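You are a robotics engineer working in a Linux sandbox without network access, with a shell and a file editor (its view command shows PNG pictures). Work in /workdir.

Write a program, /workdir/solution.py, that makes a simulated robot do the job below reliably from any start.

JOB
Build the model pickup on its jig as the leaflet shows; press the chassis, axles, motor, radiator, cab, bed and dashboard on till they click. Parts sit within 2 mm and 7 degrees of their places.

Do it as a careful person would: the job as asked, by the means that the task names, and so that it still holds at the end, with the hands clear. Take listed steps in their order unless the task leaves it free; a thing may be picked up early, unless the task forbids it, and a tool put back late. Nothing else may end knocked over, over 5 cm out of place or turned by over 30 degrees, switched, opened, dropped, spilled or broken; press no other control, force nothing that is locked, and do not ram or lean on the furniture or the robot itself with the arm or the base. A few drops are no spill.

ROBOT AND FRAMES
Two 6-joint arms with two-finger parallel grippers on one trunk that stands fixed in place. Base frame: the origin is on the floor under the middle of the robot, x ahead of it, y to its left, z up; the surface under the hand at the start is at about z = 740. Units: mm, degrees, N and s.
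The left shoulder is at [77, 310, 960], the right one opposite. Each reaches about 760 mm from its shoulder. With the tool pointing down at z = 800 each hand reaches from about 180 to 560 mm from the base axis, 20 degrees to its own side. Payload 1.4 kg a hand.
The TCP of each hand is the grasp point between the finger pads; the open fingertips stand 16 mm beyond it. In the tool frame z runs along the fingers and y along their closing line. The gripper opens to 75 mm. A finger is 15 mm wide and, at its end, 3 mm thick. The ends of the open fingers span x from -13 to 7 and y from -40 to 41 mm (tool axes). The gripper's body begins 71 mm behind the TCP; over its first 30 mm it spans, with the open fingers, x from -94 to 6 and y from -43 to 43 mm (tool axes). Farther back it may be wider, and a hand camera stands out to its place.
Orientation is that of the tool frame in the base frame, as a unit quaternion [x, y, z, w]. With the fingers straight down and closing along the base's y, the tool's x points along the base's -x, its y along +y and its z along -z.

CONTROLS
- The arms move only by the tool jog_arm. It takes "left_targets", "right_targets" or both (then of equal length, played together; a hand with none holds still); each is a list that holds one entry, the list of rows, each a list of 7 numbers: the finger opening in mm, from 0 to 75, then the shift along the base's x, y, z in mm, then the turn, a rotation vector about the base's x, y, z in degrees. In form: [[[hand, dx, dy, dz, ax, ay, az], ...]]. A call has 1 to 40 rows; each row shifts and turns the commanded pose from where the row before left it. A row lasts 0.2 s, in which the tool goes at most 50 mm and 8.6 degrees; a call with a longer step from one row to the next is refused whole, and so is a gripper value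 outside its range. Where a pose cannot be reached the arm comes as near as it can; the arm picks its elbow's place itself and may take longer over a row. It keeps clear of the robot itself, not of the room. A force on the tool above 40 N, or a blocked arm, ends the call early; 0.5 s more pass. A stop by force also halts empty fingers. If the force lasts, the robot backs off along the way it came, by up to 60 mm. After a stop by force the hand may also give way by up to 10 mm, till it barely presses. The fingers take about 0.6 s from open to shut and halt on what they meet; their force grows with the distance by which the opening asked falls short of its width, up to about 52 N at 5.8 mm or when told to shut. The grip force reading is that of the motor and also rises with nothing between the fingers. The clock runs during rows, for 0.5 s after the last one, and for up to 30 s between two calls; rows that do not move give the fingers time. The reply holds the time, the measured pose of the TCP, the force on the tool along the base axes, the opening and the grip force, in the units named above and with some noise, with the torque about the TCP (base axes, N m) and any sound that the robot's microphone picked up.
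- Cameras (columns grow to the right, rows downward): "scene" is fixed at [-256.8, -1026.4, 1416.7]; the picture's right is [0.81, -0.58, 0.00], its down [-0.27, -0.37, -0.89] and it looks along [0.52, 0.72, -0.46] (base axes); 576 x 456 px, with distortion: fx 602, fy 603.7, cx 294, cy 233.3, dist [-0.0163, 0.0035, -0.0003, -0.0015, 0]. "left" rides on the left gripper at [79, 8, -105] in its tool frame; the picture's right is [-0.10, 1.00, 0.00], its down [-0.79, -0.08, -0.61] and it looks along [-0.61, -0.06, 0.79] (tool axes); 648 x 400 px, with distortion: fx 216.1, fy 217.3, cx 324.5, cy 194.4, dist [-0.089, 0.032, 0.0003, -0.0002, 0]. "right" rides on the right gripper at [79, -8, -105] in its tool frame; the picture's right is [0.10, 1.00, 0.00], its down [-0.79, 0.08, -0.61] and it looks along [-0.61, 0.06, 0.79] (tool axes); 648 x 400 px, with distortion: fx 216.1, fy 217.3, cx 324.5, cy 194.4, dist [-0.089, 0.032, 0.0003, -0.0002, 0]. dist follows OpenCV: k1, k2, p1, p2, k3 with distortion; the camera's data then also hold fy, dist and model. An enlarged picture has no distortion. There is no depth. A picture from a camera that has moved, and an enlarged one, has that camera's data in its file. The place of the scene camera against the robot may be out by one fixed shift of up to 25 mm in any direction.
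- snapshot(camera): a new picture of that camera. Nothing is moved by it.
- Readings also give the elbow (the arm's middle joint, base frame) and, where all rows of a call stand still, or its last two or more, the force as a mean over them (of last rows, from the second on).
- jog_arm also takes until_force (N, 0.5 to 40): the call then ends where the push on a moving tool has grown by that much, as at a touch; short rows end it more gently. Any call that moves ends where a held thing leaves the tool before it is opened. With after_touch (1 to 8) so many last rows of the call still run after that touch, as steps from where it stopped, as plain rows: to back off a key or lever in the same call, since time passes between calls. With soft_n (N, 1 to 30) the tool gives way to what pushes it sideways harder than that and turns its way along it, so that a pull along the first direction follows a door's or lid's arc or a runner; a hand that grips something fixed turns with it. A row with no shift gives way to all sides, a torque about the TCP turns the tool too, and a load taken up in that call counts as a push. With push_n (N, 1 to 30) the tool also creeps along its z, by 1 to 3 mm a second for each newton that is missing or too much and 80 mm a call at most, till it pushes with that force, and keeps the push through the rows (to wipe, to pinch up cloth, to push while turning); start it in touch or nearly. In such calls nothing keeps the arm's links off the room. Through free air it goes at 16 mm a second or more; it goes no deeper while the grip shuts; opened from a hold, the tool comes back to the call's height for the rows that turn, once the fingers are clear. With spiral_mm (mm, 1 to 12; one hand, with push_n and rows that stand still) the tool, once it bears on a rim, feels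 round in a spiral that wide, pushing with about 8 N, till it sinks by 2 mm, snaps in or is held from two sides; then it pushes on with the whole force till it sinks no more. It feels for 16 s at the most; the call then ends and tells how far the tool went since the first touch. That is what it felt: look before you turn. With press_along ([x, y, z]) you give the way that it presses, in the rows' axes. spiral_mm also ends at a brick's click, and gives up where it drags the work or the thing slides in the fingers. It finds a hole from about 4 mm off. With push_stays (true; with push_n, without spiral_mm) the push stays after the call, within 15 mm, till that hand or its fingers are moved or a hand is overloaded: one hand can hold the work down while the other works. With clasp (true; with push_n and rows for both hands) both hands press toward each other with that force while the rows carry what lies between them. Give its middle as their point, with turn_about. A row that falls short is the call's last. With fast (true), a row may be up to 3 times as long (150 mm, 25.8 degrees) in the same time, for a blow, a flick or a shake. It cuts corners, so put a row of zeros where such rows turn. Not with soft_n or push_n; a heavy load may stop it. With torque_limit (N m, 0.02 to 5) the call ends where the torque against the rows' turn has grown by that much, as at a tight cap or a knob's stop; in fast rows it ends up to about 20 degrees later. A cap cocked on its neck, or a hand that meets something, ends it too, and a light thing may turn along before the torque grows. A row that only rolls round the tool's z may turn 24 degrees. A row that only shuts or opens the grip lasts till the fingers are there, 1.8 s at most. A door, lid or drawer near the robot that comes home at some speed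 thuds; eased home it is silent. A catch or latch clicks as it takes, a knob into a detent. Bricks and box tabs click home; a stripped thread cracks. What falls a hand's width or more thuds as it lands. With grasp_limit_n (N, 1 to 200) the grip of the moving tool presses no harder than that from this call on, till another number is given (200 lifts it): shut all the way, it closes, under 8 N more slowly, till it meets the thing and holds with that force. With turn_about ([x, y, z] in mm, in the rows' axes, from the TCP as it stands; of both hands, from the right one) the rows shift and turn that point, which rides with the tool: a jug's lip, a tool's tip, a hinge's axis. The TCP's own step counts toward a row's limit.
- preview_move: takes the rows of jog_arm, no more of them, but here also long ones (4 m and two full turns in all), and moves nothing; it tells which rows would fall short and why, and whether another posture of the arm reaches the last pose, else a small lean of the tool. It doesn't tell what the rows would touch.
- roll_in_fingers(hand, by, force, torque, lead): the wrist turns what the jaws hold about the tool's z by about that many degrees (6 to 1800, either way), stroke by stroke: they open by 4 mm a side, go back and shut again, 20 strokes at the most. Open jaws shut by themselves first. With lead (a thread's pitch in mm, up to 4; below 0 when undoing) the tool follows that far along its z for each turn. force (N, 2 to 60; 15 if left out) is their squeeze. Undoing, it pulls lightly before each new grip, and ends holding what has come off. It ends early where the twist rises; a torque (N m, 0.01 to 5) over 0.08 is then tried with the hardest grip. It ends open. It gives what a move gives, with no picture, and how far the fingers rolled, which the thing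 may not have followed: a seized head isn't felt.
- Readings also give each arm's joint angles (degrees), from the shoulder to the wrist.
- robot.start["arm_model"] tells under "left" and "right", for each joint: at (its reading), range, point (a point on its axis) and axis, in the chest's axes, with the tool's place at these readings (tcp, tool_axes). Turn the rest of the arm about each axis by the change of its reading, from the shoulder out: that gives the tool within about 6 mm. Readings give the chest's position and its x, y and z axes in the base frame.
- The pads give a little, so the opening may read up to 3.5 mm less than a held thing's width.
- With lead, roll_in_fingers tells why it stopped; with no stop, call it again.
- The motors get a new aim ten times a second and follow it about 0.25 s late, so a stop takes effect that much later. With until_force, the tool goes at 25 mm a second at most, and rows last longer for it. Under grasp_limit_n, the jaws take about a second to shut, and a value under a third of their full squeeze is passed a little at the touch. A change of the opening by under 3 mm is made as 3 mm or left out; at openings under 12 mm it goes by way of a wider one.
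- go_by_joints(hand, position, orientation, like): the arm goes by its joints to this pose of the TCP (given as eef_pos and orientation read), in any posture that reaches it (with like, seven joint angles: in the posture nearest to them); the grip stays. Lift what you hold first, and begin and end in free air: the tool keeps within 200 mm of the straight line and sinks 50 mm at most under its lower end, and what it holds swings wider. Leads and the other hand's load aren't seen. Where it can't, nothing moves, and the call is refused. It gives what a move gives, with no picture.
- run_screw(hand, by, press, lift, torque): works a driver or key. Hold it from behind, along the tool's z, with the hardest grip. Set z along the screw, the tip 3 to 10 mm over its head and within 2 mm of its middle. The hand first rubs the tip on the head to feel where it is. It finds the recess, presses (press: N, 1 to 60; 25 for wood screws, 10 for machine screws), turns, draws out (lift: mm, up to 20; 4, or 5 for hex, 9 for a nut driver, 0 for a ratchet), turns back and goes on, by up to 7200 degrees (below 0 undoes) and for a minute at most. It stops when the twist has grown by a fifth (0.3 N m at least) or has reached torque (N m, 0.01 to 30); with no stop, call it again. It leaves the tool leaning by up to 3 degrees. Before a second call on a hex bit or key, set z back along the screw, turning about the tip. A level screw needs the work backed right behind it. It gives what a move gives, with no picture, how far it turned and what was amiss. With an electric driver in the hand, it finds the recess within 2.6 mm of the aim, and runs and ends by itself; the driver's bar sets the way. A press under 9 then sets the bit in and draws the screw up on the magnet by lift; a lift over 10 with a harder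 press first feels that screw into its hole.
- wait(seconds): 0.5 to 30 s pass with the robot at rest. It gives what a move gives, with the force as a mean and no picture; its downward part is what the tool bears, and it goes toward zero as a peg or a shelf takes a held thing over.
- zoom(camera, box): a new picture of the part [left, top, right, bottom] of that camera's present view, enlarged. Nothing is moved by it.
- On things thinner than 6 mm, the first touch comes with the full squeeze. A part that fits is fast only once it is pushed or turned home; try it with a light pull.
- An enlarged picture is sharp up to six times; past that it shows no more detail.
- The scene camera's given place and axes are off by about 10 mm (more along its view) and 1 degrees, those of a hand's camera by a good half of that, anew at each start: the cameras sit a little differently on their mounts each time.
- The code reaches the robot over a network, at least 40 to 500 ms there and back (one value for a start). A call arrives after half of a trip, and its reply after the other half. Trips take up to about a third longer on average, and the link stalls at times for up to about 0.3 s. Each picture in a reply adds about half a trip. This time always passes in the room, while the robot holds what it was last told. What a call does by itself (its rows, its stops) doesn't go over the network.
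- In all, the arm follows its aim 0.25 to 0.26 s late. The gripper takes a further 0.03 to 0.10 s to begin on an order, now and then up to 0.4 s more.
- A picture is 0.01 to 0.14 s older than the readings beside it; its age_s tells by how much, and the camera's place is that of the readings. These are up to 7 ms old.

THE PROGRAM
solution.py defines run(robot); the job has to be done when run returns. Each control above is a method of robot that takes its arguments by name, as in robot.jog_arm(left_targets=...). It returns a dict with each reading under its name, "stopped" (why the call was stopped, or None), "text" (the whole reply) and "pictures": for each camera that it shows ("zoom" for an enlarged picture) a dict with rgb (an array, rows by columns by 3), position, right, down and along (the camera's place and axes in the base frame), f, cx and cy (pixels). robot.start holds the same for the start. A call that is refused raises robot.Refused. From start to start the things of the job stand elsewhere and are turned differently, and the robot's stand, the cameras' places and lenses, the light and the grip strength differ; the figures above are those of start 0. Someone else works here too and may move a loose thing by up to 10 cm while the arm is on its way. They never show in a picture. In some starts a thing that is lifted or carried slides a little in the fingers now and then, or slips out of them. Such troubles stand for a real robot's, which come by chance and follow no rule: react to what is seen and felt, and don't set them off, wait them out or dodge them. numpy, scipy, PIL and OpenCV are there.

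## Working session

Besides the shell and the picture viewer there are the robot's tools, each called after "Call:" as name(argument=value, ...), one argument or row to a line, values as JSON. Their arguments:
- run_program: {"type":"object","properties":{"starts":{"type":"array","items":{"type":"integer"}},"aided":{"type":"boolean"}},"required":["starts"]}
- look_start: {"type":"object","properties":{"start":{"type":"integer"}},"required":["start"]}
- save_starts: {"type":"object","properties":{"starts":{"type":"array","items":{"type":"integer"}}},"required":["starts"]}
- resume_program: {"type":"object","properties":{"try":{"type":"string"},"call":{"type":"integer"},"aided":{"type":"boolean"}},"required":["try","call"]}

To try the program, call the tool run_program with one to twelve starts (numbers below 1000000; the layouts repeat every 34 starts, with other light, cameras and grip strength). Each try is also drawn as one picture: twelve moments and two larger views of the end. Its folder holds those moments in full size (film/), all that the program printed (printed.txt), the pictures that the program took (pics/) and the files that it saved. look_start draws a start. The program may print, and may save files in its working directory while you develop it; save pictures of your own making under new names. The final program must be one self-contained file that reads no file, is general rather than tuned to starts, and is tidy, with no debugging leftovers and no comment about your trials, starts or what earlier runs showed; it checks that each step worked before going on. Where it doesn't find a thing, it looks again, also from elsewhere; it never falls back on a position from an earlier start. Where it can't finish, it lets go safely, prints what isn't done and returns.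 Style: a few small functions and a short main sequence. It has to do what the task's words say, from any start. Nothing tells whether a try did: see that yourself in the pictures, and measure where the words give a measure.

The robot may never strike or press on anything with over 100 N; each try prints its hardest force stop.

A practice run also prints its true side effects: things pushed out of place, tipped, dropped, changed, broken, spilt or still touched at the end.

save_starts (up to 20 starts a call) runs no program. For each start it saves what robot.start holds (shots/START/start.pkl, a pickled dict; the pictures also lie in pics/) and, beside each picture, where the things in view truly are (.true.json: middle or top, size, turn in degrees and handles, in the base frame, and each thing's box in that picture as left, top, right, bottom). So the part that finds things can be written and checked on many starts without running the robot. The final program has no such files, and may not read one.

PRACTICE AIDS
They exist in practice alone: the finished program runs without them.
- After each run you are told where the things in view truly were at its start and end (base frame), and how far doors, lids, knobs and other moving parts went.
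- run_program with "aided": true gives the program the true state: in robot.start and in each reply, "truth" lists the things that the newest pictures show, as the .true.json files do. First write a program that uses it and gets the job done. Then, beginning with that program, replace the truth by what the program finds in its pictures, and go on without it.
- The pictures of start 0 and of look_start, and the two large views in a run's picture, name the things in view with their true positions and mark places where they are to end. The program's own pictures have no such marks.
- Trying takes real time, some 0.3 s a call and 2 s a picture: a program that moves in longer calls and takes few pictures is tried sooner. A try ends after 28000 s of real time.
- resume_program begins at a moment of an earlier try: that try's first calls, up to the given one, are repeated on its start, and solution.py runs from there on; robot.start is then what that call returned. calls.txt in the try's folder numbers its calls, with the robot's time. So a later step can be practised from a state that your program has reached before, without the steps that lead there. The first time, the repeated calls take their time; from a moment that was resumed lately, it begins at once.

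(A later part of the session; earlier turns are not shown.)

```bash
cd /workdir && cat src/01* src/02*
```

```text
"""Builds the model pickup on its jig.

The world frame is that of the cutting mat: the origin lies in the middle of its near edge, x points
away from the robot, y to the left, z up from its top. The mat's grid tells where a hand's camera
truly is, and shape models of the parts, fitted to the edges in the pictures, tell where the parts are.
Lengths are in mm, angles in degrees.
"""
import itertools
from dataclasses import dataclass, field
from functools import cached_property, lru_cache

import cv2
import numpy as np
from scipy.optimize import milp
from scipy.spatial import ConvexHull, cKDTree
from scipy.spatial.transform import Rotation

cv2.setNumThreads(1)
norm = np.linalg.norm
X, Y, Z = np.eye(3)


# ---------------------------------------------------------------- poses

def turn(vector):
    """Rotation matrix of a rotation vector."""
    return Rotation.from_rotvec(np.radians(np.array(vector, float))).as_matrix()


def turn_of(matrix):
    """Rotation vector of a rotation matrix or of a pose."""
    return np.degrees(Rotation.from_matrix(matrix[..., :3, :3]).as_rotvec())


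def pose(place=(0, 0, 0), rotation=np.eye(3)):
    place, rotation = np.asarray(place, float), np.asarray(rotation)
    out = np.zeros(np.broadcast_shapes(place.shape[:-1], rotation.shape[:-2]) + (4, 4))
    out[..., :3, :3], out[..., :3, 3], out[..., 3, 3] = rotation, place, 1
    return out


def spin(axis, angle, place=(0, 0, 0)):
    """Pose at a place, turned about the x, y or z axis (0, 1, 2); takes arrays of angles."""
    angle = np.radians(angle)
    out = np.zeros(np.shape(angle) + (3, 3))
    i, j = (axis + 1) % 3, (axis + 2) % 3
    out[..., axis, axis] = 1
    out[..., i, i] = out[..., j, j] = np.cos(angle)
    out[..., j, i], out[..., i, j] = np.sin(angle), -np.sin(angle)
    return pose(place, out)


def inv(frame):
    back = np.swapaxes(frame[..., :3, :3], -1, -2)
    return pose(-(back @ frame[..., :3, 3:])[..., 0], back)


def apply(frame, points):
    return np.asarray(points, float) @ np.swapaxes(frame[..., :3, :3], -1, -2) + (
        frame[..., None, :3, 3] if frame.ndim > 2 else frame[:3, 3])


def moved(frame, step):
    """The pose shifted by step[:3] and turned about its own origin by step[3:], in the outer axes."""
    step = np.asarray(step, float)
    rotation = frame[..., :3, :3] if step.shape[-1] == 3 else turn(step[..., 3:]) @ frame[..., :3, :3]
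    return pose(frame[..., :3, 3] + step[..., :3], rotation)


def step_to(start, goal):
    """The step that moves one pose to another."""
    rotation = goal[..., :3, :3] @ np.swapaxes(start[..., :3, :3], -1, -2)
    return np.concatenate([goal[..., :3, 3] - start[..., :3, 3], turn_of(rotation)], -1)


def unit(vector):
    return vector / np.maximum(norm(vector, axis=-1, keepdims=True), 1e-9)


def tool_down(place, yaw=0, lean=0, sideways=0):
    """Tool pose with the fingers down; a positive lean swings them ahead, away from the camera."""
    return spin(2, yaw, place) @ spin(1, -np.asarray(lean)) @ spin(0, sideways) @ spin(1, 180)


# ---------------------------------------------------------------- arm kinematics (side: 1 right, -1 left)

JOINT_LOW = np.array([-148, -88, 2, -88, 2, -118.0])
JOINT_HIGH = np.array([173, 118, 175, 88, 178, 118.0])
STRETCHED = 22
TCP_FROM_WRIST = np.array([44.2, 0, 166.2])


def shoulder(side):
    return np.array([60, -300 * side, 960.1])


def links(side, q):
    """Frames of the six joints and of the tool in the robot's base frame."""
    q = np.moveaxis(np.asarray(q, float), -1, 0)
    steps = [spin(2, side * q[0], shoulder(side)), spin(1, q[1], (20, 0, 0)), spin(1, q[2], (0, 0, 264)),
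             spin(1, q[3], (-60, 0, 245)), spin(0, side * (q[4] - 90), (0, 0, 74)), spin(2, side * q[5]),
             pose(TCP_FROM_WRIST)]
    return list(itertools.accumulate(steps, np.matmul))


def joints_for(side, tool):
    """Joint angles for tool poses in the base frame; beyond its reach the elbow is at its stop."""
    wrist = tool[..., :3, 3] - tool[..., :3, :3] @ TCP_FROM_WRIST - shoulder(side)
    heading = np.arctan2(wrist[..., 1], wrist[..., 0])
    local = spin(2, -np.degrees(heading)) @ tool
    x, z = local[..., :3, 0], local[..., :3, 2]
    pitch = np.arctan2(z[..., 0], z[..., 2]) % (2 * np.pi)
    out = np.hypot(wrist[..., 0], wrist[..., 1]) - 20 - 74 * np.sin(pitch)
    up = wrist[..., 2] - 74 * np.cos(pitch)
    upper, fore, crank = 264.0, np.hypot(60, 245), np.arctan2(60, 245)
    cosine = (out ** 2 + up ** 2 - upper ** 2 - fore ** 2) / (2 * upper * fore)
    bend = np.where(cosine < 1, np.arccos(np.clip(cosine, -1, 1)), -crank)
    lift = np.arctan2(out, up) - np.arctan2(fore * np.sin(bend), upper + fore * np.cos(bend))
    level = np.stack([np.cos(pitch), 0 * pitch, -np.sin(pitch)], -1)
    roll = np.arctan2((x * np.cross(z, level)).sum(-1), (x * level).sum(-1))
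    return np.degrees(np.stack([side * heading, lift, bend + crank, pitch - lift - bend - crank,
                                np.pi / 2 - side * np.arcsin(np.clip(z[..., 1], -1, 1)), side * roll], -1))


def joint_margin(q):
    """How far the joints are from their stops and the arm from being stretched out."""
    return np.minimum(np.minimum(q - JOINT_LOW, JOINT_HIGH - q).min(-1), q[..., 2] - STRETCHED)


# ---------------------------------------------------------------- pictures and the mat's grid

MAT_DEPTH, MAT_HALF_WIDTH, MAT_THICKNESS, MAT_HEIGHT, GRID, TABLE_RIM = 540, 360, 6, 746, 20, 28


class View:
    """A picture with its lens and the camera's pose in the world."""

    def __init__(self, picture, camera):
        self.rgb, self.camera = picture["rgb"], camera
        self.focal = np.array([picture["f"], picture.get("fy", picture["f"])])
        self.centre = np.array([picture["cx"], picture["cy"]])
        self.dist = np.array(picture.get("dist", np.zeros(5)), float)
        self.size = np.array(self.rgb.shape[1::-1])
        self.sure, self.hand, self.mat = False, [], None

    @property
    def lens(self):
        return np.array([[self.focal[0], 0, self.centre[0]], [0, self.focal[1], self.centre[1]], [0, 0, 1]])

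    def straightened(self):
        """The view without the lens's distortion, with a mask of what the hand leaves to be seen."""
        view = View({"rgb": cv2.undistort(self.rgb, self.lens, self.dist), "f": self.focal[0], "fy": self.focal[1],
                     "cx": self.centre[0], "cy": self.centre[1]}, self.camera)
        view.mat, view.shown = self.mat, np.ones(self.rgb.shape[:2], np.uint8)
        for shape, frame in self.hand:
            for solid in shape.solids:
                corners = apply(frame, solid.corners)
                if (apply(inv(self.camera), corners)[:, 2] > 5).all():
                    cv2.fillConvexPoly(view.shown, cv2.convexHull(view.pixels(corners).astype(np.int32)), 0)
        return view

    def pixels(self, points):
        """Where world points lie in the picture."""
        local = (points - self.camera[:3, 3]) @ self.camera[:3, :3]
        flat = local[..., :2] / np.maximum(local[..., 2:], 1e-3)
        if self.dist.any():
            k1, k2, p1, p2, k3 = self.dist
            x, y = flat[..., 0], flat[..., 1]
            r = np.minimum(x * x + y * y, 6)
            flat = flat * (1 + r * (k1 + r * (k2 + r * k3)))[..., None] + np.stack(
                [2 * p1 * x * y + p2 * (r + 2 * x * x), p1 * (r + 2 * y * y) + 2 * p2 * x * y], -1)
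        return flat * self.focal + self.centre

    def rays(self, pixels):
        """Directions of pixels in the camera's axes."""
        flat = cv2.undistortPointsIter(np.array(pixels, float).reshape(-1, 1, 2), self.lens, self.dist, None, None,
                                       (cv2.TERM_CRITERIA_COUNT, 12, 0))[:, 0]
        return np.c_[flat, np.ones(len(flat))]

    def inside(self, pixels, border=1):
        return ((pixels >= border) & (pixels <= self.size - 1 - border)).all(-1)


def sample(image, pixels):
    """The image's values at pixels given as an array of rows by columns by 2."""
    return cv2.remap(image, pixels.astype(np.float32), None, cv2.INTER_LINEAR, borderMode=cv2.BORDER_REPLICATE)


def is_purple(rgb):
    red, green, blue = np.moveaxis(cv2.GaussianBlur(rgb.astype(np.float32), (0, 0), 1.0) + 4, -1, 0)
    return (blue > 1.2 * green) & (red > 0.93 * green) & (blue > 1.03 * red)


def mat_colour(rgb, otherwise):
    """The logarithm of the mat's colour in a picture, if enough of it shows."""
    purple = rgb[is_purple(rgb)]
    return np.median(np.log(purple.astype(np.float32) + 4), 0) if len(purple) > 5000 else otherwise


def grid_points(rgb):
    """Points on the thin bright lines of the mat, strongest first, and the lines' directions."""
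    grey = np.log(cv2.GaussianBlur(rgb.astype(np.float32) @ np.float32([0.35, 0.5, 0.15]), (0, 0), 1.1) + 10)
    gx, gy = cv2.Sobel(grey, -1, 1, 0, ksize=1) / 2, cv2.Sobel(grey, -1, 0, 1, ksize=1) / 2
    xx, yy = cv2.Sobel(grey, -1, 2, 0, ksize=1), cv2.Sobel(grey, -1, 0, 2, ksize=1)
    xy = cv2.Sobel(gx, -1, 0, 1, ksize=1) / 2
    ridge = np.maximum(np.hypot((xx - yy) / 2, xy) - (xx + yy) / 2, 0)
    on_mat = cv2.erode(is_purple(rgb).astype(np.uint8), np.ones((5, 5), np.uint8)) > 0
    y, x = np.nonzero(on_mat & (ridge > 0.004))
    angle = np.arctan2(*(cv2.GaussianBlur(-m * ridge, (0, 0), 1.5)[y, x] for m in (2 * xy, xx - yy))) / 2
    across = np.c_[np.cos(angle), np.sin(angle)]
    offset = across * ((gx[y, x] * across[:, 0] + gy[y, x] * across[:, 1]) / ridge[y, x])[:, None]
    keep = np.flatnonzero(abs(offset).max(1, initial=0) < 0.55)
    keep = keep[np.argsort(-ridge[y, x][keep])[:4000]]
    return (np.c_[x, y] + offset)[keep], across[keep, ::-1] * [-1, 1]


def on_mat_plane(camera, rays):
    ways = rays @ camera[:3, :3].T
    depth = -camera[2, 3] / np.minimum(ways[:, 2], -1e-3)
    return camera[:3, 3] + ways * depth[:, None], ways, depth


def lines_of_patch(points, axis, middle):
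    """For a small patch of roughly placed grid points: the line of each, and whether it lies on it."""
    warps = np.outer(np.exp(1j * np.radians(np.arange(-8, 9, 2))), np.arange(0.86, 1.15, 0.035)).ravel()
    warped = ((points[:, :2] - middle[:2]) @ [1, 1j])[:, None] * warps
    cells = np.zeros(len(points))
    for k, values in enumerate((warped.real, warped.imag)):
        values = values[axis == k] / GRID
        phases = np.exp(2j * np.pi * values).mean(0)
        best = abs(phases).argmax()
        cells[axis == k] = values[:, best] - np.angle(phases[best]) / (2 * np.pi) + np.round(middle[k] / GRID)
    return np.round(cells) * GRID, abs(cells - np.round(cells)) < 0.15


def grow_grid_fit(view, rays, axis, lines, used, doubt):
    """Fits the camera's pose to a patch of the grid, then to ever more of it."""
    camera, rows = view.camera, np.arange(len(rays))
    prior = 30 * np.diag(1 / np.r_[30, 30, doubt[0], [doubt[1]] * 3] ** 2)
    width, spread = 2.0, None
    for round_ in range(14):
        points, ways, depth = on_mat_plane(camera, rays)
        slope = np.eye(3)[axis]
        slope[:, 2] = -ways[rows, axis] / ways[:, 2]
        jacobian = np.c_[slope, np.radians(np.cross(points - camera[:3, 3], slope))]
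        noise = 0.5 * depth / view.focal[0] * norm(slope, axis=1)
        if round_ > 1:
            lines = np.round(points[rows, axis] / GRID) * GRID
            unsure = 6 * np.sqrt(((jacobian @ spread) * jacobian).sum(1))
            used, width = unsure < 3, np.hypot(unsure, 1.5 * noise)
        error = points[rows, axis] - lines
        weight = used / (noise * (1 + (error / width) ** 2)) ** 2
        spread = np.linalg.inv(jacobian.T @ (jacobian * weight[:, None]) + prior)
        camera = moved(camera, -spread @ (jacobian.T @ (weight * error) + prior @ step_to(view.camera, camera)))
    return np.mean(abs(error) < np.minimum(2 * noise + 0.3, 2)), camera, 9 * spread


def camera_from_grid(view, doubt):
    """The camera's pose (up to whole cells) and its covariance, or None if too little grid shows."""
    pixels, along = grid_points(view.rgb)
    if len(pixels) < 200:
        return None
    rays = view.rays(pixels)
    points, ways, depth = on_mat_plane(view.camera, rays)
    run = abs(on_mat_plane(view.camera, view.rays(pixels + along))[0] - points)[:, :2]
    keep = (run.min(1) < 0.4 * run.max(1)) & (depth < 600) & (unit(ways)[:, 2] < -0.3)
    rays, points, axis = rays[keep], points[keep], run[keep].argmin(1)
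    if len(rays) < 150:
        return None
    near = norm(points - view.camera[:3, 3], axis=1) ** -3
    best = (0.0, None, None)
    for middle in points[np.random.default_rng(0).choice(len(points), 8, p=near / near.sum())]:
        patch = norm(points - middle, axis=1) < 50
        if np.bincount(axis[patch], minlength=2).min() >= 30 and best[0] < 0.8:
            lines, used = np.zeros(len(rays)), patch.copy()
            lines[patch], used[patch] = lines_of_patch(points[patch], axis[patch], middle)
            best = max(best, grow_grid_fit(view, rays, axis, lines, used, doubt), key=lambda fit: fit[0])
    if best[0] < 0.6:
        return None
    camera = best[1]
    camera[:2, 3] -= np.round((camera[:2, 3] - view.camera[:2, 3]) / GRID) * GRID
    return camera, best[2]


def cells_off(view):
    """By how many mm (whole cells) the mat's outline lies off its place in this view, or None."""
    reach = 14
    xs = np.arange(-reach * GRID, MAT_DEPTH + reach * GRID, GRID) + GRID / 2
    ys = np.arange(-MAT_HALF_WIDTH - reach * GRID, MAT_HALF_WIDTH + reach * GRID, GRID) + GRID / 2
    pixels = view.pixels(np.stack(np.meshgrid(xs, ys, 0.0, indexing="ij"), -1)[:, :, 0])
    red, green, blue = np.moveaxis(sample(view.rgb, pixels).astype(float), -1, 0)
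    purple = sample(is_purple(view.rgb).astype(np.float32), pixels) > 0.5
    wood = (red > 1.15 * blue) & (green > 1.05 * blue) & (red > 60)
    votes = (view.inside(pixels) * (1.0 * purple - wood)).astype(np.float32)
    outline = np.ones((MAT_DEPTH // GRID, 2 * MAT_HALF_WIDTH // GRID), np.float32)
    score = cv2.matchTemplate(votes, outline, cv2.TM_CCORR)
    second, first = np.sort(score.ravel())[-2:]
    return (np.array(np.unravel_index(score.argmax(), score.shape)) - reach) * GRID if first - second > 2.5 else None
```

```bash
cd /workdir && cat src/03* src/04*
```

```text
# ---------------------------------------------------------------- shapes made of convex pieces

class Solid:
    """A convex piece of one colour."""

    def __init__(self, corners, colour):
        corners = np.array(corners, float).reshape(-1, 3)
        self.hull, self.colour, self.corners = ConvexHull(corners), colour, corners
        self.planes = np.unique(self.hull.equations.round(4) + 0.0, axis=0)
        self.middle = (corners.min(0) + corners.max(0)) / 2
        self.half = np.ptp(corners, axis=0) / 2

    def depth(self, points):
        """How far points lie outside (below zero: inside)."""
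        return (points @ self.planes[:, :3].T + self.planes[:, 3]).max(-1)

    def edges(self, spacing):
        """Points along its edges, each with the length it stands for, its direction and its two faces' normals."""
        found = []
        for facet, neighbours in enumerate(self.hull.neighbors):
            for k, other in enumerate(neighbours):
                first, second = self.hull.equations[[facet, other], :3]
                if facet < other and first @ second < 0.9995:
                    start, end = self.corners[np.delete(self.hull.simplices[facet], k)]
                    length = norm(end - start)
                    count = int(length / spacing) + 1
                    along = unit(np.cross(first, second))
                    found += [np.r_[start + (end - start) * (i + 0.5) / count, length / count, along, first, second]
                              for i in range(count)]
        return np.array(found)

    def skin(self, spacing, rng):
        """Points spread evenly over its faces, with their normals."""
        a, b, c = np.moveaxis(self.corners[self.hull.simplices], 1, 0)
        areas = np.cumsum(norm(np.cross(b - a, c - a), axis=1) / 2)
        facet = np.searchsorted(areas, np.arange(rng.uniform() * spacing ** 2, areas[-1], spacing ** 2))
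        u, v = (np.outer(np.arange(len(facet)), [0.7548777, 0.5698403]) % 1).T[:, :, None]
        u, v = np.where(u + v > 1, 1 - u, u), np.where(u + v > 1, 1 - v, v)
        return np.c_[a[facet] + u * (b - a)[facet] + v * (c - a)[facet], self.hull.equations[facet, :3]]

    def blocks(self, points, rays):
        """Whether it lies on the rays that run from the points to points + rays."""
        height = points @ self.planes[:, :3].T + self.planes[:, 3] + 0.05
        rate = rays @ self.planes[:, :3].T
        crossing = -height / np.where(abs(rate) < 1e-9, 1e-9, rate)
        entering = rate <= -1e-9
        return np.where(entering, crossing, 0).max(1).clip(0) < np.where(entering, 1, crossing).min(1).clip(None, 1)


class Shape:
    """A rigid thing: points on its edges and on its skin, in its own frame."""

    def __init__(self, *groups):
        self.solids = [solid for group in groups for solid in group]
        self.corners = np.vstack([solid.corners for solid in self.solids])
        self.middles = np.array([solid.middle for solid in self.solids])
        self.halves = np.array([solid.half for solid in self.solids])
        self.middle = (self.corners.min(0) + self.corners.max(0)) / 2
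        self.radius = norm(self.corners - self.middle, axis=1).max()

    def depth(self, points, reach, solids=None):
        """How far points lie outside of it (or of some of its pieces), up to the reach."""
        depth = np.full(len(points), float(reach))
        for solid in self.solids if solids is None else solids:
            near = np.flatnonzero((abs(points - solid.middle) < solid.half + reach).all(1))
            depth[near] = np.minimum(depth[near], solid.depth(points[near]))
        return depth

    @cached_property
    def edges(self):
        """Edge points on the outside: place (3), length, direction (3), two normals (6), and whether it is a crease."""
        found = []
        for solid in self.solids:
            edges = solid.edges(1.5 if self.radius < 60 else 2.5)
            place, along, first, second = edges[:, :3], edges[:, 4:7], edges[:, 7:10], edges[:, 10:13]
            shown, seam = np.zeros((2, len(edges)), bool)
            alike = [other for other in self.solids if other is not solid and other.colour == solid.colour]
            for normal, onward in ((first, np.cross(along, first)), (second, np.cross(second, along))):
                bare = self.depth(place + 0.03 * normal - 0.1 * onward, 1) > 0
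                beyond = place + 0.3 * onward
                seam |= bare & (self.depth(beyond - 0.2 * normal, 1, alike) < 0) & (self.depth(beyond + 0.2 * normal, 1) > 0)
                shown |= bare
            found.append(np.c_[edges, (first * second).sum(1) < 0.75][shown & ~seam])
        return np.vstack(found)

    @cached_property
    def skin(self):
        """Points on the outside: place (3), normal (3), the area each stands for, and its colour."""
        rng, spacing = np.random.default_rng(0), 2.0 if self.radius < 60 else 3.0
        points = np.vstack([np.c_[skin, np.tile((spacing ** 2, solid.colour), (len(skin), 1))]
                            for solid in self.solids for skin in [solid.skin(spacing, rng)]])
        return points[self.depth(points[:, :3] + 0.03 * points[:, 3:6], 1) > 0]

    @cached_property
    def cloud(self):
        """Points on the outside for checks of room; large things get fewer of them."""
        return self.skin[::8, :3] if self.radius > 200 else np.r_[self.skin[:, :3], self.edges[self.edges[:, 13] > 0, :3]]

    @cached_property
    def outline(self):
        """The corners of its convex hull."""
        return self.corners[ConvexHull(self.corners).vertices]

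    def hides(self, points, eye):
        """Which points it hides from an eye, all in its own frame."""
        rays = eye - points
        ways, hidden = unit(rays), np.zeros(len(points), bool)
        ahead = ways @ self.middles.T - (ways * points).sum(1)[:, None]
        apart = (self.middles ** 2).sum(1) - 2 * points @ self.middles.T + (points ** 2).sum(1)[:, None]
        near = apart - np.maximum(ahead, 0) ** 2 < (self.halves ** 2).sum(1)
        for k in np.flatnonzero(near.any(0)):
            tried = np.flatnonzero(near[:, k] & ~hidden)
            hidden[tried] = self.solids[k].blocks(points[tried], rays[tried])
        return hidden

    def seen_edges(self, eye, every=1):
        """The creases and outlines that show from an eye in its own frame."""
        edges = self.edges[::every]
        rays = eye - edges[:, :3]
        first, second = (rays * edges[:, 7:10]).sum(1) > 0, (rays * edges[:, 10:13]).sum(1) > 0
        edges = edges[np.where(edges[:, 13] > 0, first | second, first != second)]
        return edges[~self.hides(edges[:, :3] + 0.03 * (edges[:, 7:10] + edges[:, 10:13]), eye)]

    def seen_paint(self, eye, up, every):
        """The skin that shows its paint to an eye. Chrome that faces sideways mirrors the bench instead."""
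        skin = self.skin[::every]
        ways, normals = unit(eye - skin[:, :3]), skin[:, 3:6]
        facing = (ways * normals).sum(1)
        skin = skin[(facing > 0) & ((skin[:, 7] != CHROME) | (2 * facing * (normals @ up) - ways @ up > 0.1))]
        return skin[~self.hides(skin[:, :3], eye)]


BLACK, WHITE, CHROME, GREY, RED, YELLOW, TAN, WOOD, BLUE, GLASS = range(10)


def box(xs, ys, zs, colour):
    return [Solid(list(itertools.product(xs, ys, zs)), colour)]


def prism(outline, axis, ends, colour):
    """An outline in the plane of the other two axes, drawn out along an axis."""
    return [Solid([np.insert(np.array(outline, float), axis, end, 1) for end in ends], colour)]


def rounded(xs, ys, radii):
    """Outline of a rectangle with round corners: one radius, or one for the low and one for the high x."""
    return [(x + r * sx * (np.cos(a) - 1), y + r * sy * (np.sin(a) - 1)) for x, sx, r in zip(xs, (-1, 1), np.ones(2) * radii)
            for y, sy in zip(ys, (-1, 1)) for a in np.radians([0, 30, 60, 90])]


def cushion(xs, ys, zs, radius, frame, colour):
    """A box with all edges rounded."""
    rings = [np.insert(rounded(np.add(xs, (cut, -cut)), np.add(ys, (cut, -cut)), radius - cut), 2, z + way * rise, 1)
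             for z, way in zip(zs, (1, -1)) for cut, rise in radius * np.array([(0, 1), (0.13, 0.5), (0.5, 0.13), (1, 0)])]
    return [Solid(apply(frame, np.unique(np.vstack(rings).round(6), axis=0)), colour)]


def ring(middle, axis, radius, sides):
    across = unit(np.cross(axis, X if abs(axis[0]) < 0.9 else Y))
    angles = np.linspace(0, 2 * np.pi, sides, endpoint=False)[:, None]
    return middle + radius * (1 + 3.3 / sides ** 2) * (np.cos(angles) * across + np.sin(angles) * np.cross(axis, across))


def lathe(place, axis, profile, colour, sides=12):
    """A body of revolution; its profile lists (height, radius)."""
    return [Solid([ring(place + height * axis, axis, radius, sides) for height, radius in profile], colour)]


def tube(path, radius, colour):
    path = np.array(path, float)
    ways = unit(np.diff(path, axis=0))
    rings = [ring(point, way, radius, 12) for point, way in zip(path, unit(np.r_[ways[:1], ways] + np.r_[ways, ways[-1:]]))]
    return [Solid(pair, colour) for pair in zip(rings, rings[1:])]


def arch(half_width, foot, top, bend):
    """Path of a hoop in the plane x = 0."""
    side = [(0, half_width, foot)] + [(0, half_width + bend * (np.cos(a) - 1), top + bend * (np.sin(a) - 1))
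                                      for a in np.radians([0, 22.5, 45, 67.5, 90])]
    return np.r_[side, np.multiply(side, (1, -1, 1))[::-1]]


def pegs(height, colour, *places):
    """Tapered pegs; each place is (x, y, radius)."""
    return [solid for x, y, r in places for solid in lathe((x, y, height), Z, [(0, r), (4, r), (6, r - 0.9)], colour)]


# ---------------------------------------------------------------- the kit (x ahead, y left, z up from the foot)

def jig_shape():
    return Shape(box((-99.6, 99.6), (-34.8, 34.8), (0, 10), BLUE), box((33.5, 56.9), (-19.8, 19.8), (10, 32.1), BLUE),
                 box((-56.9, -33.2), (-19.8, 19.8), (10, 32.1), BLUE), pegs(32.1, GREY, (45.2, 0, 2.8), (-44.8, 0, 2.1)),
                 prism([(74, 13), (74, -13), (94.2, 0)], 2, (10, 10.15), WHITE))


def chassis_shape():
    bars = [(-93.8, -81), (-63.2, -28.4), (2, 13.7), (29.4, 65), (74.4, 103.8)]
    studs = [(x, side * y, 2.4) for x, y in ((117, 12), (-117, 12), (98.1, 16), (-88, 16)) for side in (1, -1)]
    keys = [(81.1, 10, 2.9), (81.1, -10, 2), (59, 0, 2.9), (35, 0, 2), (7.9, 0, 2.9), (-34.1, 0, 2), (-56.5, 0, 2.9), (-102, 0, 2)]
    return Shape(prism(rounded((-123, -97.8), (-21.8, 21.8), (3, 0)), 2, (0, 10), BLACK),
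                 prism(rounded((110.3, 123), (-21.8, 21.8), (0, 3)), 2, (0, 10), BLACK),
                 *(box((-97.8, 110.3), ys, (0, 10), BLACK) for ys in ((-21.8, -14.2), (14.2, 21.8))),
                 *(box(xs, (-14.2, 14.2), (0, 10), BLACK) for xs in bars), pegs(10, BLACK, *studs, *keys),
                 prism([(88, 8), (88, -8), (103.7, 0)], 2, (10, 10.15), WHITE))


def axle_shape():
    return Shape(box((-5.9, 5.9), (-33.7, 33.7), (0, 9.8), GREY),
                 *(lathe((0, 0, 5.2), way, [(33.7, 3), (48.1, 3), (50.1, 1.7)], CHROME) for way in (Y, -Y)))


def wheel_shape():
    tyre = [(-8, 19.5), (-6.6, 22), (-4.1, 23), (4.1, 23), (6.6, 22), (8, 19.5)]
    return Shape(lathe((0, 0, 0), Y, tyre, BLACK, 32), lathe((0, 0, 0), Y, [(-8.1, 18.5), (8.1, 18.5)], WHITE, 32),
                 lathe((0, 0, 0), Y, [(-8.2, 14.1), (8.2, 14.1)], CHROME, 32))


def motor_shape():
    block = [(side * y, z) for y, z in ((11.8, 8.9), (17.1, 15), (17.1, 24.1), (5.9, 27.2)) for side in (1, -1)]
    covers = [cushion((-18.9, 18.9), (-4.2, 4.2), (0, 3.7), 1.2, spin(0, -side * 26, (0, side * 12.5, 25.5)), CHROME) for side in (1, -1)]
    pipes = [tube([(x, side * 16, 20.5), (x - 0.3, side * 18.5, 18.9), (x - 0.6, side * 19.8, 16.5), (x - 3.2, side * 20.1, 8.2)], 1.8, CHROME)
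             for x in np.arange(-1.5, 2) * 9 + 1.7 for side in (1, -1)]
    return Shape(box((-21.8, 21.8), (-11.6, 11.6), (0, 8.9), YELLOW), prism(block, 0, (-20.8, 20.8), YELLOW), *covers, *pipes,
                 lathe((0, 0, 0), Z, [(32.3, 10), (36.4, 10), (38, 1)], CHROME, 24))


def radiator_shape():
    outline = [(side * y, z) for y, z in ((17.8, 8.2), (17.8, 30.9), (16.1, 35.3), (10.1, 38.5), (4, 40.3), (0, 40.8)) for side in (1, -1)]
    lamps = [lathe((0, side * 22.5, 27), X, [(-2.9, 2), (2, 4.5), (6.9, 5)], CHROME, 16) for side in (1, -1)]
    return Shape(box((-6.7, 6.7), (-17.7, 17.7), (0, 8.2), CHROME), prism(outline, 0, (-4.5, 4.6), CHROME), *lamps,
                 box((4.6, 4.75), (-14.5, 14.5), (10, 36), BLACK))


def cab_shape():
    return Shape(prism(rounded((14.8, 32.9), (-30, 30), (0, 4)), 2, (0, 28), RED),
                 prism(rounded((-32.9, -30.2), (-30, 30), (2.9, 0)), 2, (0, 28), RED),
                 *(box((-30.2, 14.8), ys, (0, 28), RED) for ys in ((-30, -26.9), (26.9, 30))),
                 box((-30.2, 14.8), (-26.9, 26.9), (0, 9.2), BLACK), pegs(28, RED, (24, 18, 2.8), (24, -18, 2)),
                 pegs(9.2, RED, *((x, y, r) for x, r in ((-9.6, 2.2), (-20.6, 1.7)) for y in (13.5, -13.5))))


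def seat_shape():
    return Shape(cushion((-11.9, 11.9), (-10.8, 10.8), (0, 12.5), 1.5, pose(), TAN),
                 cushion((-3.4, 3.4), (-11.1, 11.1), (0, 24.1), 2.2, spin(1, -5.5, (-8.3, 0, 11)), TAN))


def dashboard_shape():
    rim = [(0, 7 * np.cos(a), 7 * np.sin(a)) for a in np.radians(np.arange(0, 361, 22.5))]
    return Shape(prism(rounded((-8.8, 8.8), (-28.6, 28.6), 2.2), 2, (0, 10), RED), pegs(10, RED, (0.2, 18, 1.9), (0.2, -18, 2)),
                 tube(apply(spin(1, 14.8, (-15.5, 13, 9)), rim), 1.1, BLACK), tube([(-8.8, 13, 5), (-15.5, 13, 9)], 1.2, BLACK))


def windshield_shape():
    return Shape(box((-5.8, 5.8), (-26.6, 26.6), (0, 7.6), CHROME), tube(arch(24.8, 7.6, 29.6, 3.8), 1.5, CHROME),
                 box((-0.5, 0.5), (-23.5, 23.5), (7.6, 27.5), GLASS))


def bed_shape():
    return Shape(prism(rounded((27, 29.9), (-28, 28), (0, 2)), 2, (0, 26), RED),
                 prism(rounded((-29.9, -27), (-28, 28), (2, 0)), 2, (0, 26), RED),
                 *(box((-27, 27), ys, (11, 26), RED) for ys in ((-28, -25), (25, 28))),
                 box((-27, -16), (-28, 28), (0, 11), RED), box((-2, 27), (-28, 28), (0, 11), RED),
                 box((-27, 27), (-25, 25), (11, 16.2), WOOD),
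                 pegs(16.2, RED, *((x, side * y, 2.4) for x, y in ((18, 15), (-11, 10)) for side in (1, -1))))


def tank_shape():
    return Shape(box((-8.5, 8.5), (-15.9, 15.9), (0, 7.5), BLACK),
                 lathe((0, 0, 17.5), Y, [(-19, 7), (-16.6, 10.3), (16.6, 10.3), (19, 7)], WHITE, 24),
                 *(lathe((0, y, 17.5), Y, [(-1.2, 10.6), (1.2, 10.6)], BLACK, 24) for y in (-10, 10)),
                 lathe((0, 0, 0), Z, [(27, 2.4), (30.1, 2.4)], CHROME))


def roll_bar_shape():
    return Shape(box((-6.5, 6.5), (-22.6, 22.6), (0, 8), CHROME), tube(arch(20, 8, 43.2, 8.8), 2.7, CHROME),
                 *(lathe((0, y, 0), Z, [(8, 2.8), (12, 2.8)], CHROME) for y in (-20, 20)))


def bumper_shape():
    return Shape(prism(rounded((-5.8, 5.8), (-33, 33), 5), 2, (0, 11.4), CHROME),
                 *(lathe((6.5, y, 0), Z, [(1.4, 1), (2, 2.4), (15.2, 2.4), (16.4, 1)], CHROME) for y in (-20, 20)))


def rack_shape():
    return Shape(box((-87.1, 87.1), (-23.8, 23.8), (0, 12.2), WOOD))


def leaflet_shape():
    return Shape([Solid(apply(spin(1, 30), box((0, 3), (-210, 210), (6, 307), WHITE)[0].corners), WHITE)])


@lru_cache(None)
def jaws_shape(gap):
    """The jaws in the tool's frame. A finger's sections are: z, its back in x, and its inner and outer face in y."""
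    sections = [(16, -7, 0, 2.8), (-13, -32, 0, 8), (-34, -57, 1.8, 17), (-50, -93, 3, 25), (-72, -96, 3, 26)]
    fingers = [Solid([(x, side * (gap / 2 + y), z) for z, back, *ys in pair for x in (back, 6) for y in ys], BLACK)
               for side in (1, -1) for pair in zip(sections, sections[1:])]
    return Shape(fingers, box((-98, 8), (-47, 47), (-92, -62), BLACK))


@lru_cache(None)
def hand_shape(gap):
    """The jaws with their motor, the wrist, and the camera on its rod."""
    return Shape(jaws_shape(gap).solids, box((-89, -10), (-33, 33), (-168, -92), BLACK),
                 lathe((-44, 0, 0), Z, [(-215, 50), (-168, 50)], BLACK, 8), box((-10, 75), (-16, 16), (-131, -119), BLACK),
                 prism([(90, -108), (104, -126), (84, -143), (70, -122)], 1, (-30, 30), BLACK))
```

```bash
cd /workdir && cat src/05* src/06*
```

```text
# ---------------------------------------------------------------- the arms

CAMERA_MOUNT = {1: pose((79.1, -7.9, -104.6), turn((-30.57, -27.72, 81.05))),
                -1: pose((79.1, 7.9, -104.6), turn((-28.45, -31.36, 91.71)))}
OPEN = 75
STIFFNESS, FLEX = 1000 * np.array([80, 80, 80, 10, 10, 10]), 0.22


class Mishap(Exception):
    """Something did not go as planned."""


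def turning(axes, levers):
    """The steps, as columns, of points at the ends of levers that turn by a degree about axes."""
    return np.swapaxes(np.concatenate([np.radians(np.cross(axes, levers)), axes + 0 * levers], -1), -1, -2)


class Calibration:
    """Maps an arm's readings to true poses in the world, learnt from the camera's sights of the grid.

    Its values: the shoulder's pose (6), the joints' zeros (6), their give under gravity (6), their
    backlash (6) and the camera's seat on its mount (6). The joints make up for the shift that their
    zeros give the TCP in the home posture.
    """
    USUAL = np.r_[np.zeros(12), 0, 0.05, 0, 0.45, 0.4, 0, -0.13, 0, 0, 0, -0.04, 0, np.zeros(6)]
    DOUBT = np.r_[200, 200, 6, 1, 1, 1, 1, 1, 1, 3, 2, 2, 1e-3, 0.06, 0.06, 0.2, 0.5, 1e-3,
                  0.03, 0.01, 0.01, 0.01, 0.02, 0.02, 5, 5, 5, 0.6, 0.6, 0.6]
    SCATTER = np.diag([0.4, 0.4, 0.25, 0.06, 0.06, 0.07]) ** 2
    HOME = np.array([0, 6, 100, 74, 90, 0])

    def __init__(self, side):
        self.side, self.values, self.sights = side, self.USUAL.copy(), []
        self.spread, home = np.diag(self.DOUBT ** 2), links(side, self.HOME)
        self.making_up = -self.jacobian(home, home[-1][:3, 3]) * np.c_[[1, 1, 1, 0, 0, 0]]
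        self.update_frames()

    def update_frames(self):
        self.base = moved(pose(shoulder(self.side) - (260, 0, MAT_HEIGHT)), self.values[:6]) @ pose(-shoulder(self.side))
        self.zeros, self.backlash = self.values[6:12], self.values[18:24]
        self.shift, self.mount = self.making_up[:3] @ self.zeros, moved(CAMERA_MOUNT[self.side], self.values[24:])

    def jacobian(self, frames, point):
        """The step of a point of the hand for a degree of each joint."""
        axes = np.stack([frame[..., :3, k] * (self.side if k != 1 else 1) for frame, k in zip(frames, (2, 1, 1, 1, 0, 2))], -2)
        return turning(axes, point[..., None, :] - np.stack([frame[..., :3, 3] for frame in frames[:6]], -2))

    def effects(self, q, slack):
        """How the zeros, the give and the backlash turn the joints away from their readings."""
        frames, loads = links(self.side, np.maximum(q, (-np.inf, -np.inf, 25, -np.inf, -np.inf, -np.inf))), 0
        for link, middle, weight in ((1, (0, 0, 132), 12), (2, (-50, 0, 130), 10), (3, (0, 0, 50), 4), (5, (0, 0, 70), 10)):
            rise = self.jacobian(frames, (frames[link] @ (*middle, 1))[..., :3])[..., 2, :]
            loads = loads - np.degrees(rise) * weight / 1000 * (np.arange(6) <= link)
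        zeros = np.eye(6) + np.linalg.solve(self.jacobian(frames, frames[-1][..., :3, 3]) + 1e-6 * np.eye(6), self.making_up)
        return np.concatenate([zeros, np.eye(6) * loads[..., None], np.eye(6) * (slack + 0 * q)[..., None]], -1)

    def tool(self, q, slack):
        return self.base @ links(self.side, q + self.effects(q, slack) @ self.values[6:24])[-1]

    def linear(self, q, effects):
        """Camera poses for the readings, and how they change with the values."""
        frames = [self.base @ frame for frame in links(self.side, q + effects @ self.values[6:24])]
        camera = frames[-1] @ self.mount
        base, seat = np.tile(np.eye(6), (2, len(q), 1, 1))
        base[:, :, 3:] = turning(np.eye(3), camera[:, None, :3, 3] - apply(self.base, shoulder(self.side)))
        seat[:, :3, :3] = seat[:, 3:, 3:] = frames[-1][:, :3, :3]
        return camera, np.concatenate([base, self.jacobian(frames, camera[:, :3, 3]) @ effects, seat], 2)

    def doubt(self, q, slack):
        """Covariance of the camera's pose as told by a reading."""
        jacobian = self.linear(q[None], self.effects(q, slack)[None])[1][0]
        return jacobian @ self.spread @ jacobian.T + self.SCATTER

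    def learn(self, q, slack, camera, spread):
        self.sights.append((q, self.effects(q, slack), camera, np.linalg.inv(spread + self.SCATTER)))
        q, effects, seen, weight = map(np.array, zip(*self.sights))
        for _ in range(3 if len(q) < 20 else 1):
            told, jacobian = self.linear(q, effects)
            error = step_to(told, seen)[..., None]
            surprise = (np.swapaxes(error, 1, 2) @ weight @ error) if len(q) > 8 else 0
            weighted = np.swapaxes(jacobian, 1, 2) @ (weight / np.sqrt(1 + surprise / 20))
            self.spread = np.linalg.inv((weighted @ jacobian).sum(0) + np.diag(self.DOUBT ** -2))
            self.values += self.spread @ ((weighted @ error).sum(0)[:, 0] - (self.values - self.USUAL) / self.DOUBT ** 2)
            self.update_frames()


class Arm:
    """One arm, moved to poses of the world."""

    def __init__(self, robot, name):
        self.robot, self.name, self.side = robot, name, 1 if name == "right" else -1
        self.calibration = Calibration(self.side)
        self.q, self.slack, self.clicks, self.mat = None, np.zeros(6), 0, np.log([90, 80, 120], dtype=np.float32)
        self.last_sight = np.zeros(6), np.zeros(6)
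        self.note(robot.start)
        self.camera_as_told = apply(inv(self.reading), robot.start["pictures"][name]["position"])
        self.aim, self.adrift, self.opening = self.reading, True, OPEN
        self.load, self.load_in_view, self.load_gap = None, None, 0

    def call(self, control, **arguments):
        """Works a control of the robot and takes note of what it heard and read."""
        reply = getattr(self.robot, control)(**arguments)
        self.clicks += sum(line.startswith("heard") and "snap" in line for line in reply["text"].splitlines())
        if self.name + "_eef_pos" in reply:
            self.note(reply)
        return reply

    def note(self, reply):
        self.reading = pose(reply[self.name + "_eef_pos"], Rotation.from_quat(reply[self.name + "_orientation"]).as_matrix())
        q = joints_for(self.side, self.reading)
        if self.q is not None:
            self.slack = np.clip(self.slack + (q - self.q) / 0.14, -1, 1)
        self.q, self.gap, self.reply = q, reply[self.name + "_finger_gap"], reply
        self.force = np.array(reply.get(self.name + "_mean force", reply[self.name + "_ft_force"]))

    def remainder(self, q):
        """What the calibration left unexplained in the last sight; it holds only near that posture."""
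        seen_at, step = self.last_sight
        return step * np.exp(-norm(q - seen_at) ** 2 / 25 ** 2)

    @property
    def tool(self):
        return moved(self.calibration.tool(self.q, self.slack), self.remainder(self.q))

    @property
    def held(self):
        """The load's pose in the tool's frame. It is kept in the camera's, in which it was seen."""
        return self.calibration.mount @ self.load_in_view

    def hold(self, load, held):
        self.load, self.load_in_view, self.load_gap = load, inv(self.calibration.mount) @ held, self.gap

    def release(self):
        """Gives up the load where it is."""
        self.load.pose, self.load = self.tool @ self.held, None

    def rough_joints(self, tools):
        return joints_for(self.side, moved(inv(self.calibration.base) @ tools, -self.calibration.shift)) - self.calibration.zeros

    def joints(self, tools):
        """The joint readings at which the tool has these poses, backlash left aside."""
        q = rough = self.rough_joints(tools)
        for _ in range(3):
            q = q + (rough - self.rough_joints(self.calibration.tool(q, 0))).clip(-4, 4)
        return q

    def exact_joints(self, tool):
        q = self.joints(moved(tool, -self.remainder(self.rough_joints(tool))))
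        way = q - (self.q + self.calibration.backlash * self.slack)
        return q - self.calibration.backlash * np.where(abs(way) > 0.03, np.sign(way), self.slack)

    def margin(self, tools):
        """How far the joints, as read and as they truly stand, are from their stops in these poses."""
        read, true = self.rough_joints(tools), joints_for(self.side, inv(self.calibration.base) @ tools)
        return np.min([joint_margin(read), joint_margin(true), read[..., 2] - STRETCHED - norm(self.calibration.shift)], 0)

    def shapes(self):
        """The hand and its load, each with its pose in the tool's frame."""
        return [(hand_shape(round(max(self.gap, self.opening))), pose())] + ([(self.load.kind.shape, self.held)] if self.load else [])

    def raised(self, q, height, inward):
        """The posture with the hand and its load at least at a height, and drawn toward the shoulder."""
        tool = self.calibration.tool(q, 0)
        way = unit((apply(self.calibration.base, shoulder(self.side)) - tool[:3, 3]) * (1, 1, 0))
        lowest = min(apply(tool @ held, shape.outline)[:, 2].min() for shape, held in self.shapes())
        step = inward * way + Z * max(0, height - lowest)
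        return self.joints(moved(tool, step)) if step.any() else q

    def play(self, aims, **options):
        """Runs through commanded poses of the base frame; tells whether the arm kept up with them."""
        for first in range(0, len(aims), 40):
            path = np.array([self.aim, *aims[first:first + 40]])
            rows = np.c_[np.full(len(path) - 1, self.opening), step_to(path[:-1], path[1:])]
            reply = self.call("jog_arm", **{self.name + "_targets": [rows.round(4).tolist()]}, **options)
            stopped = reply["stopped"] or "short" in reply["text"] or options
            self.aim, self.adrift = (self.reading, True) if stopped else (path[-1], self.adrift)
            if self.load and self.gap < max(self.load_gap - 5, self.load_gap / 2):
                name = self.load.kind.name
                self.release()
                raise Mishap(f"the {name} slipped out of the fingers")
            if stopped:
                return False
        return True

    def anchor(self):
        """After a stop the commanded pose is known only roughly; this sets it anew. Needs free air."""
        if self.adrift:
            try:
                reply = self.call("go_by_joints", hand=self.name, position=self.aim[:3, 3].tolist(), like=self.reply[self.name + "_joint angles"],
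                                  orientation=Rotation.from_matrix(self.aim[:3, :3]).as_quat().tolist())
            except self.robot.Refused:
                return
            self.adrift = bool(reply["stopped"])

    def through(self, postures, rest=1, stride=40, **options):
        """Moves by the joints through the postures, in rows of at most the stride."""
        aims, start = [], joints_for(self.side, self.aim)
        for goal in postures:
            count = 1
            while True:
                path = links(self.side, np.linspace(start, goal, count + 1))[-1]
                steps = step_to(path[:-1], path[1:])
                need = max(norm(steps[:, :3], axis=1).max() / stride, norm(steps[:, 3:], axis=1).max() / 8.3)
                if need <= 1:
                    break
                count = max(count + 1, int(count * need))
            aims, start = aims + list(path[1:]), goal
        return self.play(aims + aims[-1:] * rest, **options)

    def straight(self, goal, stride=15, **options):
        """Moves in a straight line to a pose."""
        start = self.tool
        step = step_to(start, goal)
        count = int(norm(step[:3]) / 30) + 1
        between = [self.joints(moved(start, step * k / count)) for k in range(1, count)]
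        return self.through(between + [self.exact_joints(goal)], stride=stride, **options)

    @property
    def lead(self):
        """How far the joints' aim is ahead of them, which is what their friction takes."""
        return joints_for(self.side, self.aim) - self.q

    def creep(self, goal, way, across, along):
        """Goes on against the way to a pose nearby; while it misses by more than so much across and along
        the way, it backs up and comes again. Tells whether it got near."""
        run_up = self.joints(moved(goal, 10 * way)) - self.joints(goal)
        for gain, shares in ((1, (0.2, 0)), *[(0.6, (1, 0.6, 0.3, 0))] * 5):
            aim = joints_for(self.side, self.aim) + gain * (self.exact_joints(goal) - self.q)
            self.through([aim + share * run_up for share in shares], stride=6)
            miss = step_to(self.tool, goal)[:3]
            if norm(miss) > 7 or norm(np.cross(miss, way)) < across and abs(miss @ way) < along:
                break
        return norm(miss) < 4

    def pushing(self, q, force, point):
        """The aim at which the soft joints, held up in a posture, push with a force at a point."""
        frames = [self.calibration.base @ frame for frame in links(self.side, q)]
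        torque = np.degrees(force @ self.calibration.jacobian(frames, point - self.calibration.base[:3, :3] @ self.calibration.shift)[:3])
        return q + np.degrees(torque / STIFFNESS)

    def grip(self, opening):
        self.opening = opening
        self.play([self.aim])

    def look(self):
        """A wide picture. The grid in it corrects the camera's pose and teaches the calibration."""
        for _ in range(3):
            picture = self.call("snapshot", camera=self.name)["pictures"][self.name]
            if norm(apply(self.reading, self.camera_as_told) - picture["position"]) < 0.9:
                break
            self.call("wait", seconds=0.5)
        view = View(picture, self.tool @ self.calibration.mount)
        doubt = np.sqrt(np.diag(self.calibration.doubt(self.q, self.slack)))
        fit = camera_from_grid(view, (2 * doubt[2], 2 * doubt[3:].max()))
        view.hand = [(jaws_shape(round(self.gap)), self.tool)]
        view.mat = self.mat = mat_colour(view.rgb, self.mat)
        if fit is None:
            return view
        told, view.camera = view.camera, fit[0]
        if doubt[:2].max() > 3.5:
            shift = cells_off(view)
            if shift is None:
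                view.camera = told
                return view
            view.camera[:2, 3] -= shift
        elif (abs(step_to(told, view.camera)) > 6 * np.hypot(doubt, np.sqrt(np.diag(fit[1])))).any():
            view.camera = told
            return view
        self.calibration.learn(self.q, self.slack, view.camera, fit[1])
        tool = self.calibration.tool(self.q, self.slack)
        told, scatter = tool @ self.calibration.mount, 4 * Calibration.SCATTER
        view.camera = moved(told, scatter @ np.linalg.solve(scatter + fit[1], step_to(told, view.camera)))
        self.last_sight = self.q, step_to(tool, view.camera @ inv(self.calibration.mount))
        view.sure, view.hand = True, [(jaws_shape(round(self.gap)), self.tool)]
        return view

    def enlarge(self, view, pixels):
        """An enlarged picture that holds some pixels of the wide view that was just taken."""
        pixels = np.clip(pixels, 0, view.size)
        low, high = pixels.min(0), pixels.max(0)
        half = view.size / 2 * np.clip(((high - low) / view.size).max(), 1 / 6, 1)
        middle = np.clip((low + high) / 2, half, view.size - half)
        box = np.r_[middle - half, middle + half].round().astype(int).tolist()
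        close = View(self.call("zoom", camera=self.name, box=box)["pictures"]["zoom"], view.camera)
        close.sure, close.hand, close.mat = view.sure, view.hand, view.mat
        return close


# ---------------------------------------------------------------- fitting shapes to pictures

@lru_cache(8)
def tones(view):
    """The picture on a scale on which an edge is about as strong in a shadow as in the light."""
    return np.log(cv2.GaussianBlur(view.rgb.astype(np.float32), (0, 0), 0.8) + 25)


def unhidden(points, eye, around):
    """Which world points are not hidden from an eye by the (shape, pose) pairs around."""
    seen = np.ones(len(points), bool)
    for shape, frame in around:
        back, tried = inv(frame), np.flatnonzero(seen)
        seen[tried] = ~shape.hides(apply(back, points[tried]), apply(back, eye))
    return seen


def in_sight(view, points, around):
    seen = view.inside(view.pixels(points), 3)
    seen[seen] = unhidden(points[seen], view.camera[:3, 3], [*around, *view.hand])
    return seen


class Group:
    """Shapes that are fixed to each other, each with its pose in the group; it can be fitted like a shape."""

    def __init__(self, members):
        self.members = members
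        self.outline = np.vstack([apply(frame, shape.outline) for shape, frame in members])
        self.middle = (self.outline.min(0) + self.outline.max(0)) / 2
        self.radius = norm(self.outline - self.middle, axis=1).max()

    def seen_edges(self, eye):
        found = []
        for k, (shape, frame) in enumerate(self.members):
            edges = shape.seen_edges(apply(inv(frame), eye))
            edges = np.c_[apply(frame, edges[:, :3]), edges[:, 3], edges[:, 4:7] @ frame[:3, :3].T]
            found.append(edges[unhidden(edges[:, :3], eye, self.members[:k] + self.members[k + 1:])])
        return np.vstack(found)


def edge_profiles(shape, frame, view, around, reach, step, most):
    """For the shape's edge points in a view: their weights, how a step of its pose moves them across their
    edges, and how clear an edge the picture has at each offset across them (offsets in mm at the shape)."""
    edges = shape.seen_edges(apply(inv(frame), view.camera[:3, 3]))
    edges = edges[view.inside(view.pixels(apply(frame, edges[:, :3])))]
    edges = edges[::len(edges) // most + 1]
    points = apply(frame, edges[:, :3])
    seen = in_sight(view, points, around)
    edges, points = edges[seen], points[seen]
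    if len(points) < 3:
        return np.zeros(0), np.zeros((0, 6)), np.zeros((0, 2 * round(reach / step) + 1), np.float32)
    along, ways = edges[:, 4:7] @ frame[:3, :3].T, unit(points - view.camera[:3, 3])
    across = unit(np.cross(along, ways))
    pixels = view.pixels(points)
    per_across, per_along = view.pixels(points + across) - pixels, view.pixels(points + np.cross(ways, across)) - pixels
    scale = np.median(norm(per_across, axis=1))
    offsets = np.arange(-round(reach / step) - 1, round(reach / step) + 2) * step
    image = tones(view) if step * scale < 1.5 else cv2.GaussianBlur(tones(view), (0, 0), 0.5 * step * scale)
    line = pixels[:, None] + per_across[:, None] * offsets[:, None]
    lanes = [sample(image, line + per_along[:, None] * k * max(0.5, 1.5 / scale)) for k in (-1, 0, 1)]
    slope = norm(sum(lane[:, 2:] - lane[:, :-2] for lane in lanes), axis=2) / 6 * max(1, 1 / (step * scale))
    wobble = norm((lanes[0] - lanes[2])[:, 1:-1], axis=2) / 3
    floor = cv2.blur(slope, (2 * round(max(0.8, 5 / scale) / step) + 1, 1))
    clear = np.maximum(slope - 0.8 * floor - 0.5 * wobble, 0) * view.inside(line[:, 1:-1])
    weight = np.minimum(edges[:, 3], 1.5) * norm(np.cross(along, ways), axis=1)
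    lever = points - apply(frame, shape.middle)
    return weight, np.c_[across, np.radians(np.cross(lever, across))], clear / (clear + 0.04)


def gather_profiles(shape, frame, views, around, reach, step, most):
    return map(np.concatenate, zip(*(edge_profiles(shape, frame, view, around, reach, step, most) for view in views)))


def stepped(shape, frame, step):
    """The pose after a step about the shape's middle."""
    return moved(frame @ pose(shape.middle), step) @ pose(-shape.middle)


def search_edges(shape, frame, views, spread, around):
    """The pose within the spread (a covariance) at which the shape's edges best meet those of the pictures."""
    sigma = np.sqrt(np.diag(spread))
    reach = min(2.5 * np.hypot(sigma[:3].max(), np.radians(sigma[3:].max()) * shape.radius), 12) + 0.5
    step = max(reach / 30, 0.15)
    weight, jacobian, clear = gather_profiles(shape, frame, views, around, reach, step, 500 // len(views) + 60)
    if len(weight) < 10:
        return frame
    rng, root = np.random.default_rng(0), np.linalg.cholesky(spread)
    start = np.arange(len(weight)) * (clear.shape[1] + 2)
    best = np.zeros((1, 6))
    for width, count in ((1, 1500), (0.35, 700), (0.15, 500), (0.06, 400)):
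        blurred = cv2.GaussianBlur(cv2.dilate(clear, np.ones((1, 2 * round(width * reach / step / 14) + 1))), (0, 0),
                                   0.5 + width * reach / step / 20, sigmaY=1e-3)
        table = np.pad(blurred - blurred.mean(1, keepdims=True), ((0, 0), (1, 1))).ravel()
        tries = np.r_[best, best[rng.integers(len(best), size=count)] + width * rng.normal(size=(count, 6))]
        offsets = np.rint((tries @ (jacobian @ root / step).T).clip(-clear.shape[1] // 2, clear.shape[1] // 2 + 1)).astype(int)
        score = table[offsets + start + clear.shape[1] // 2 + 1] @ weight / weight.sum() - 0.002 * (tries ** 2).sum(1)
        best = tries[np.argsort(-score)[:12]]
    return stepped(shape, frame, root @ best[0])


def settle_edges(shape, frame, views, guess, spread, around):
    """Least squares on the nearest edges. Gives the pose, its covariance and the share of the edges that
    were found, which is not a number if too few of them are in sight."""
    scale = max(view.focal[0] / norm(view.camera[:3, 3] - frame[:3, 3]) for view in views)
    step, prior = max(0.1, 0.5 / scale), np.linalg.inv(spread)
    weight, jacobian, clear = gather_profiles(shape, frame, views, around, 14 * step, step, 500)
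    if weight.sum() < 25:
        return frame, spread, np.nan
    offsets, change = np.arange(-14, 15) * step, np.zeros(6)
    off_guess = step_to(guess @ pose(shape.middle), frame @ pose(shape.middle))
    for width in np.array([5, 5, 4, 4, 3, 3, 2.5, 2.5, 2.5, 2.5]) * step:
        near = clear ** 2 * np.exp(-0.5 * ((offsets - (jacobian @ change)[:, None]) / width) ** 2)
        found, trust = near @ offsets / (near.sum(1) + 1e-9), weight * near.max(1) / (4 * step) ** 2
        information = jacobian.T @ (jacobian * trust[:, None]) + prior
        change = np.linalg.solve(information, jacobian.T @ (trust * found) - prior @ off_guess)
    return stepped(shape, frame, change), np.linalg.inv(information), weight @ np.sqrt(near.max(1)) / weight.sum()


def fit(shape, guess, views, spread, around=()):
    frame = search_edges(shape, guess, views, spread, around)
    frame = settle_edges(shape, frame, views, guess, spread, around)[0]
    return settle_edges(shape, frame, views, guess, spread, around)


def doubt(*sigmas):
    return np.diag(np.square(sigmas, dtype=float))
```

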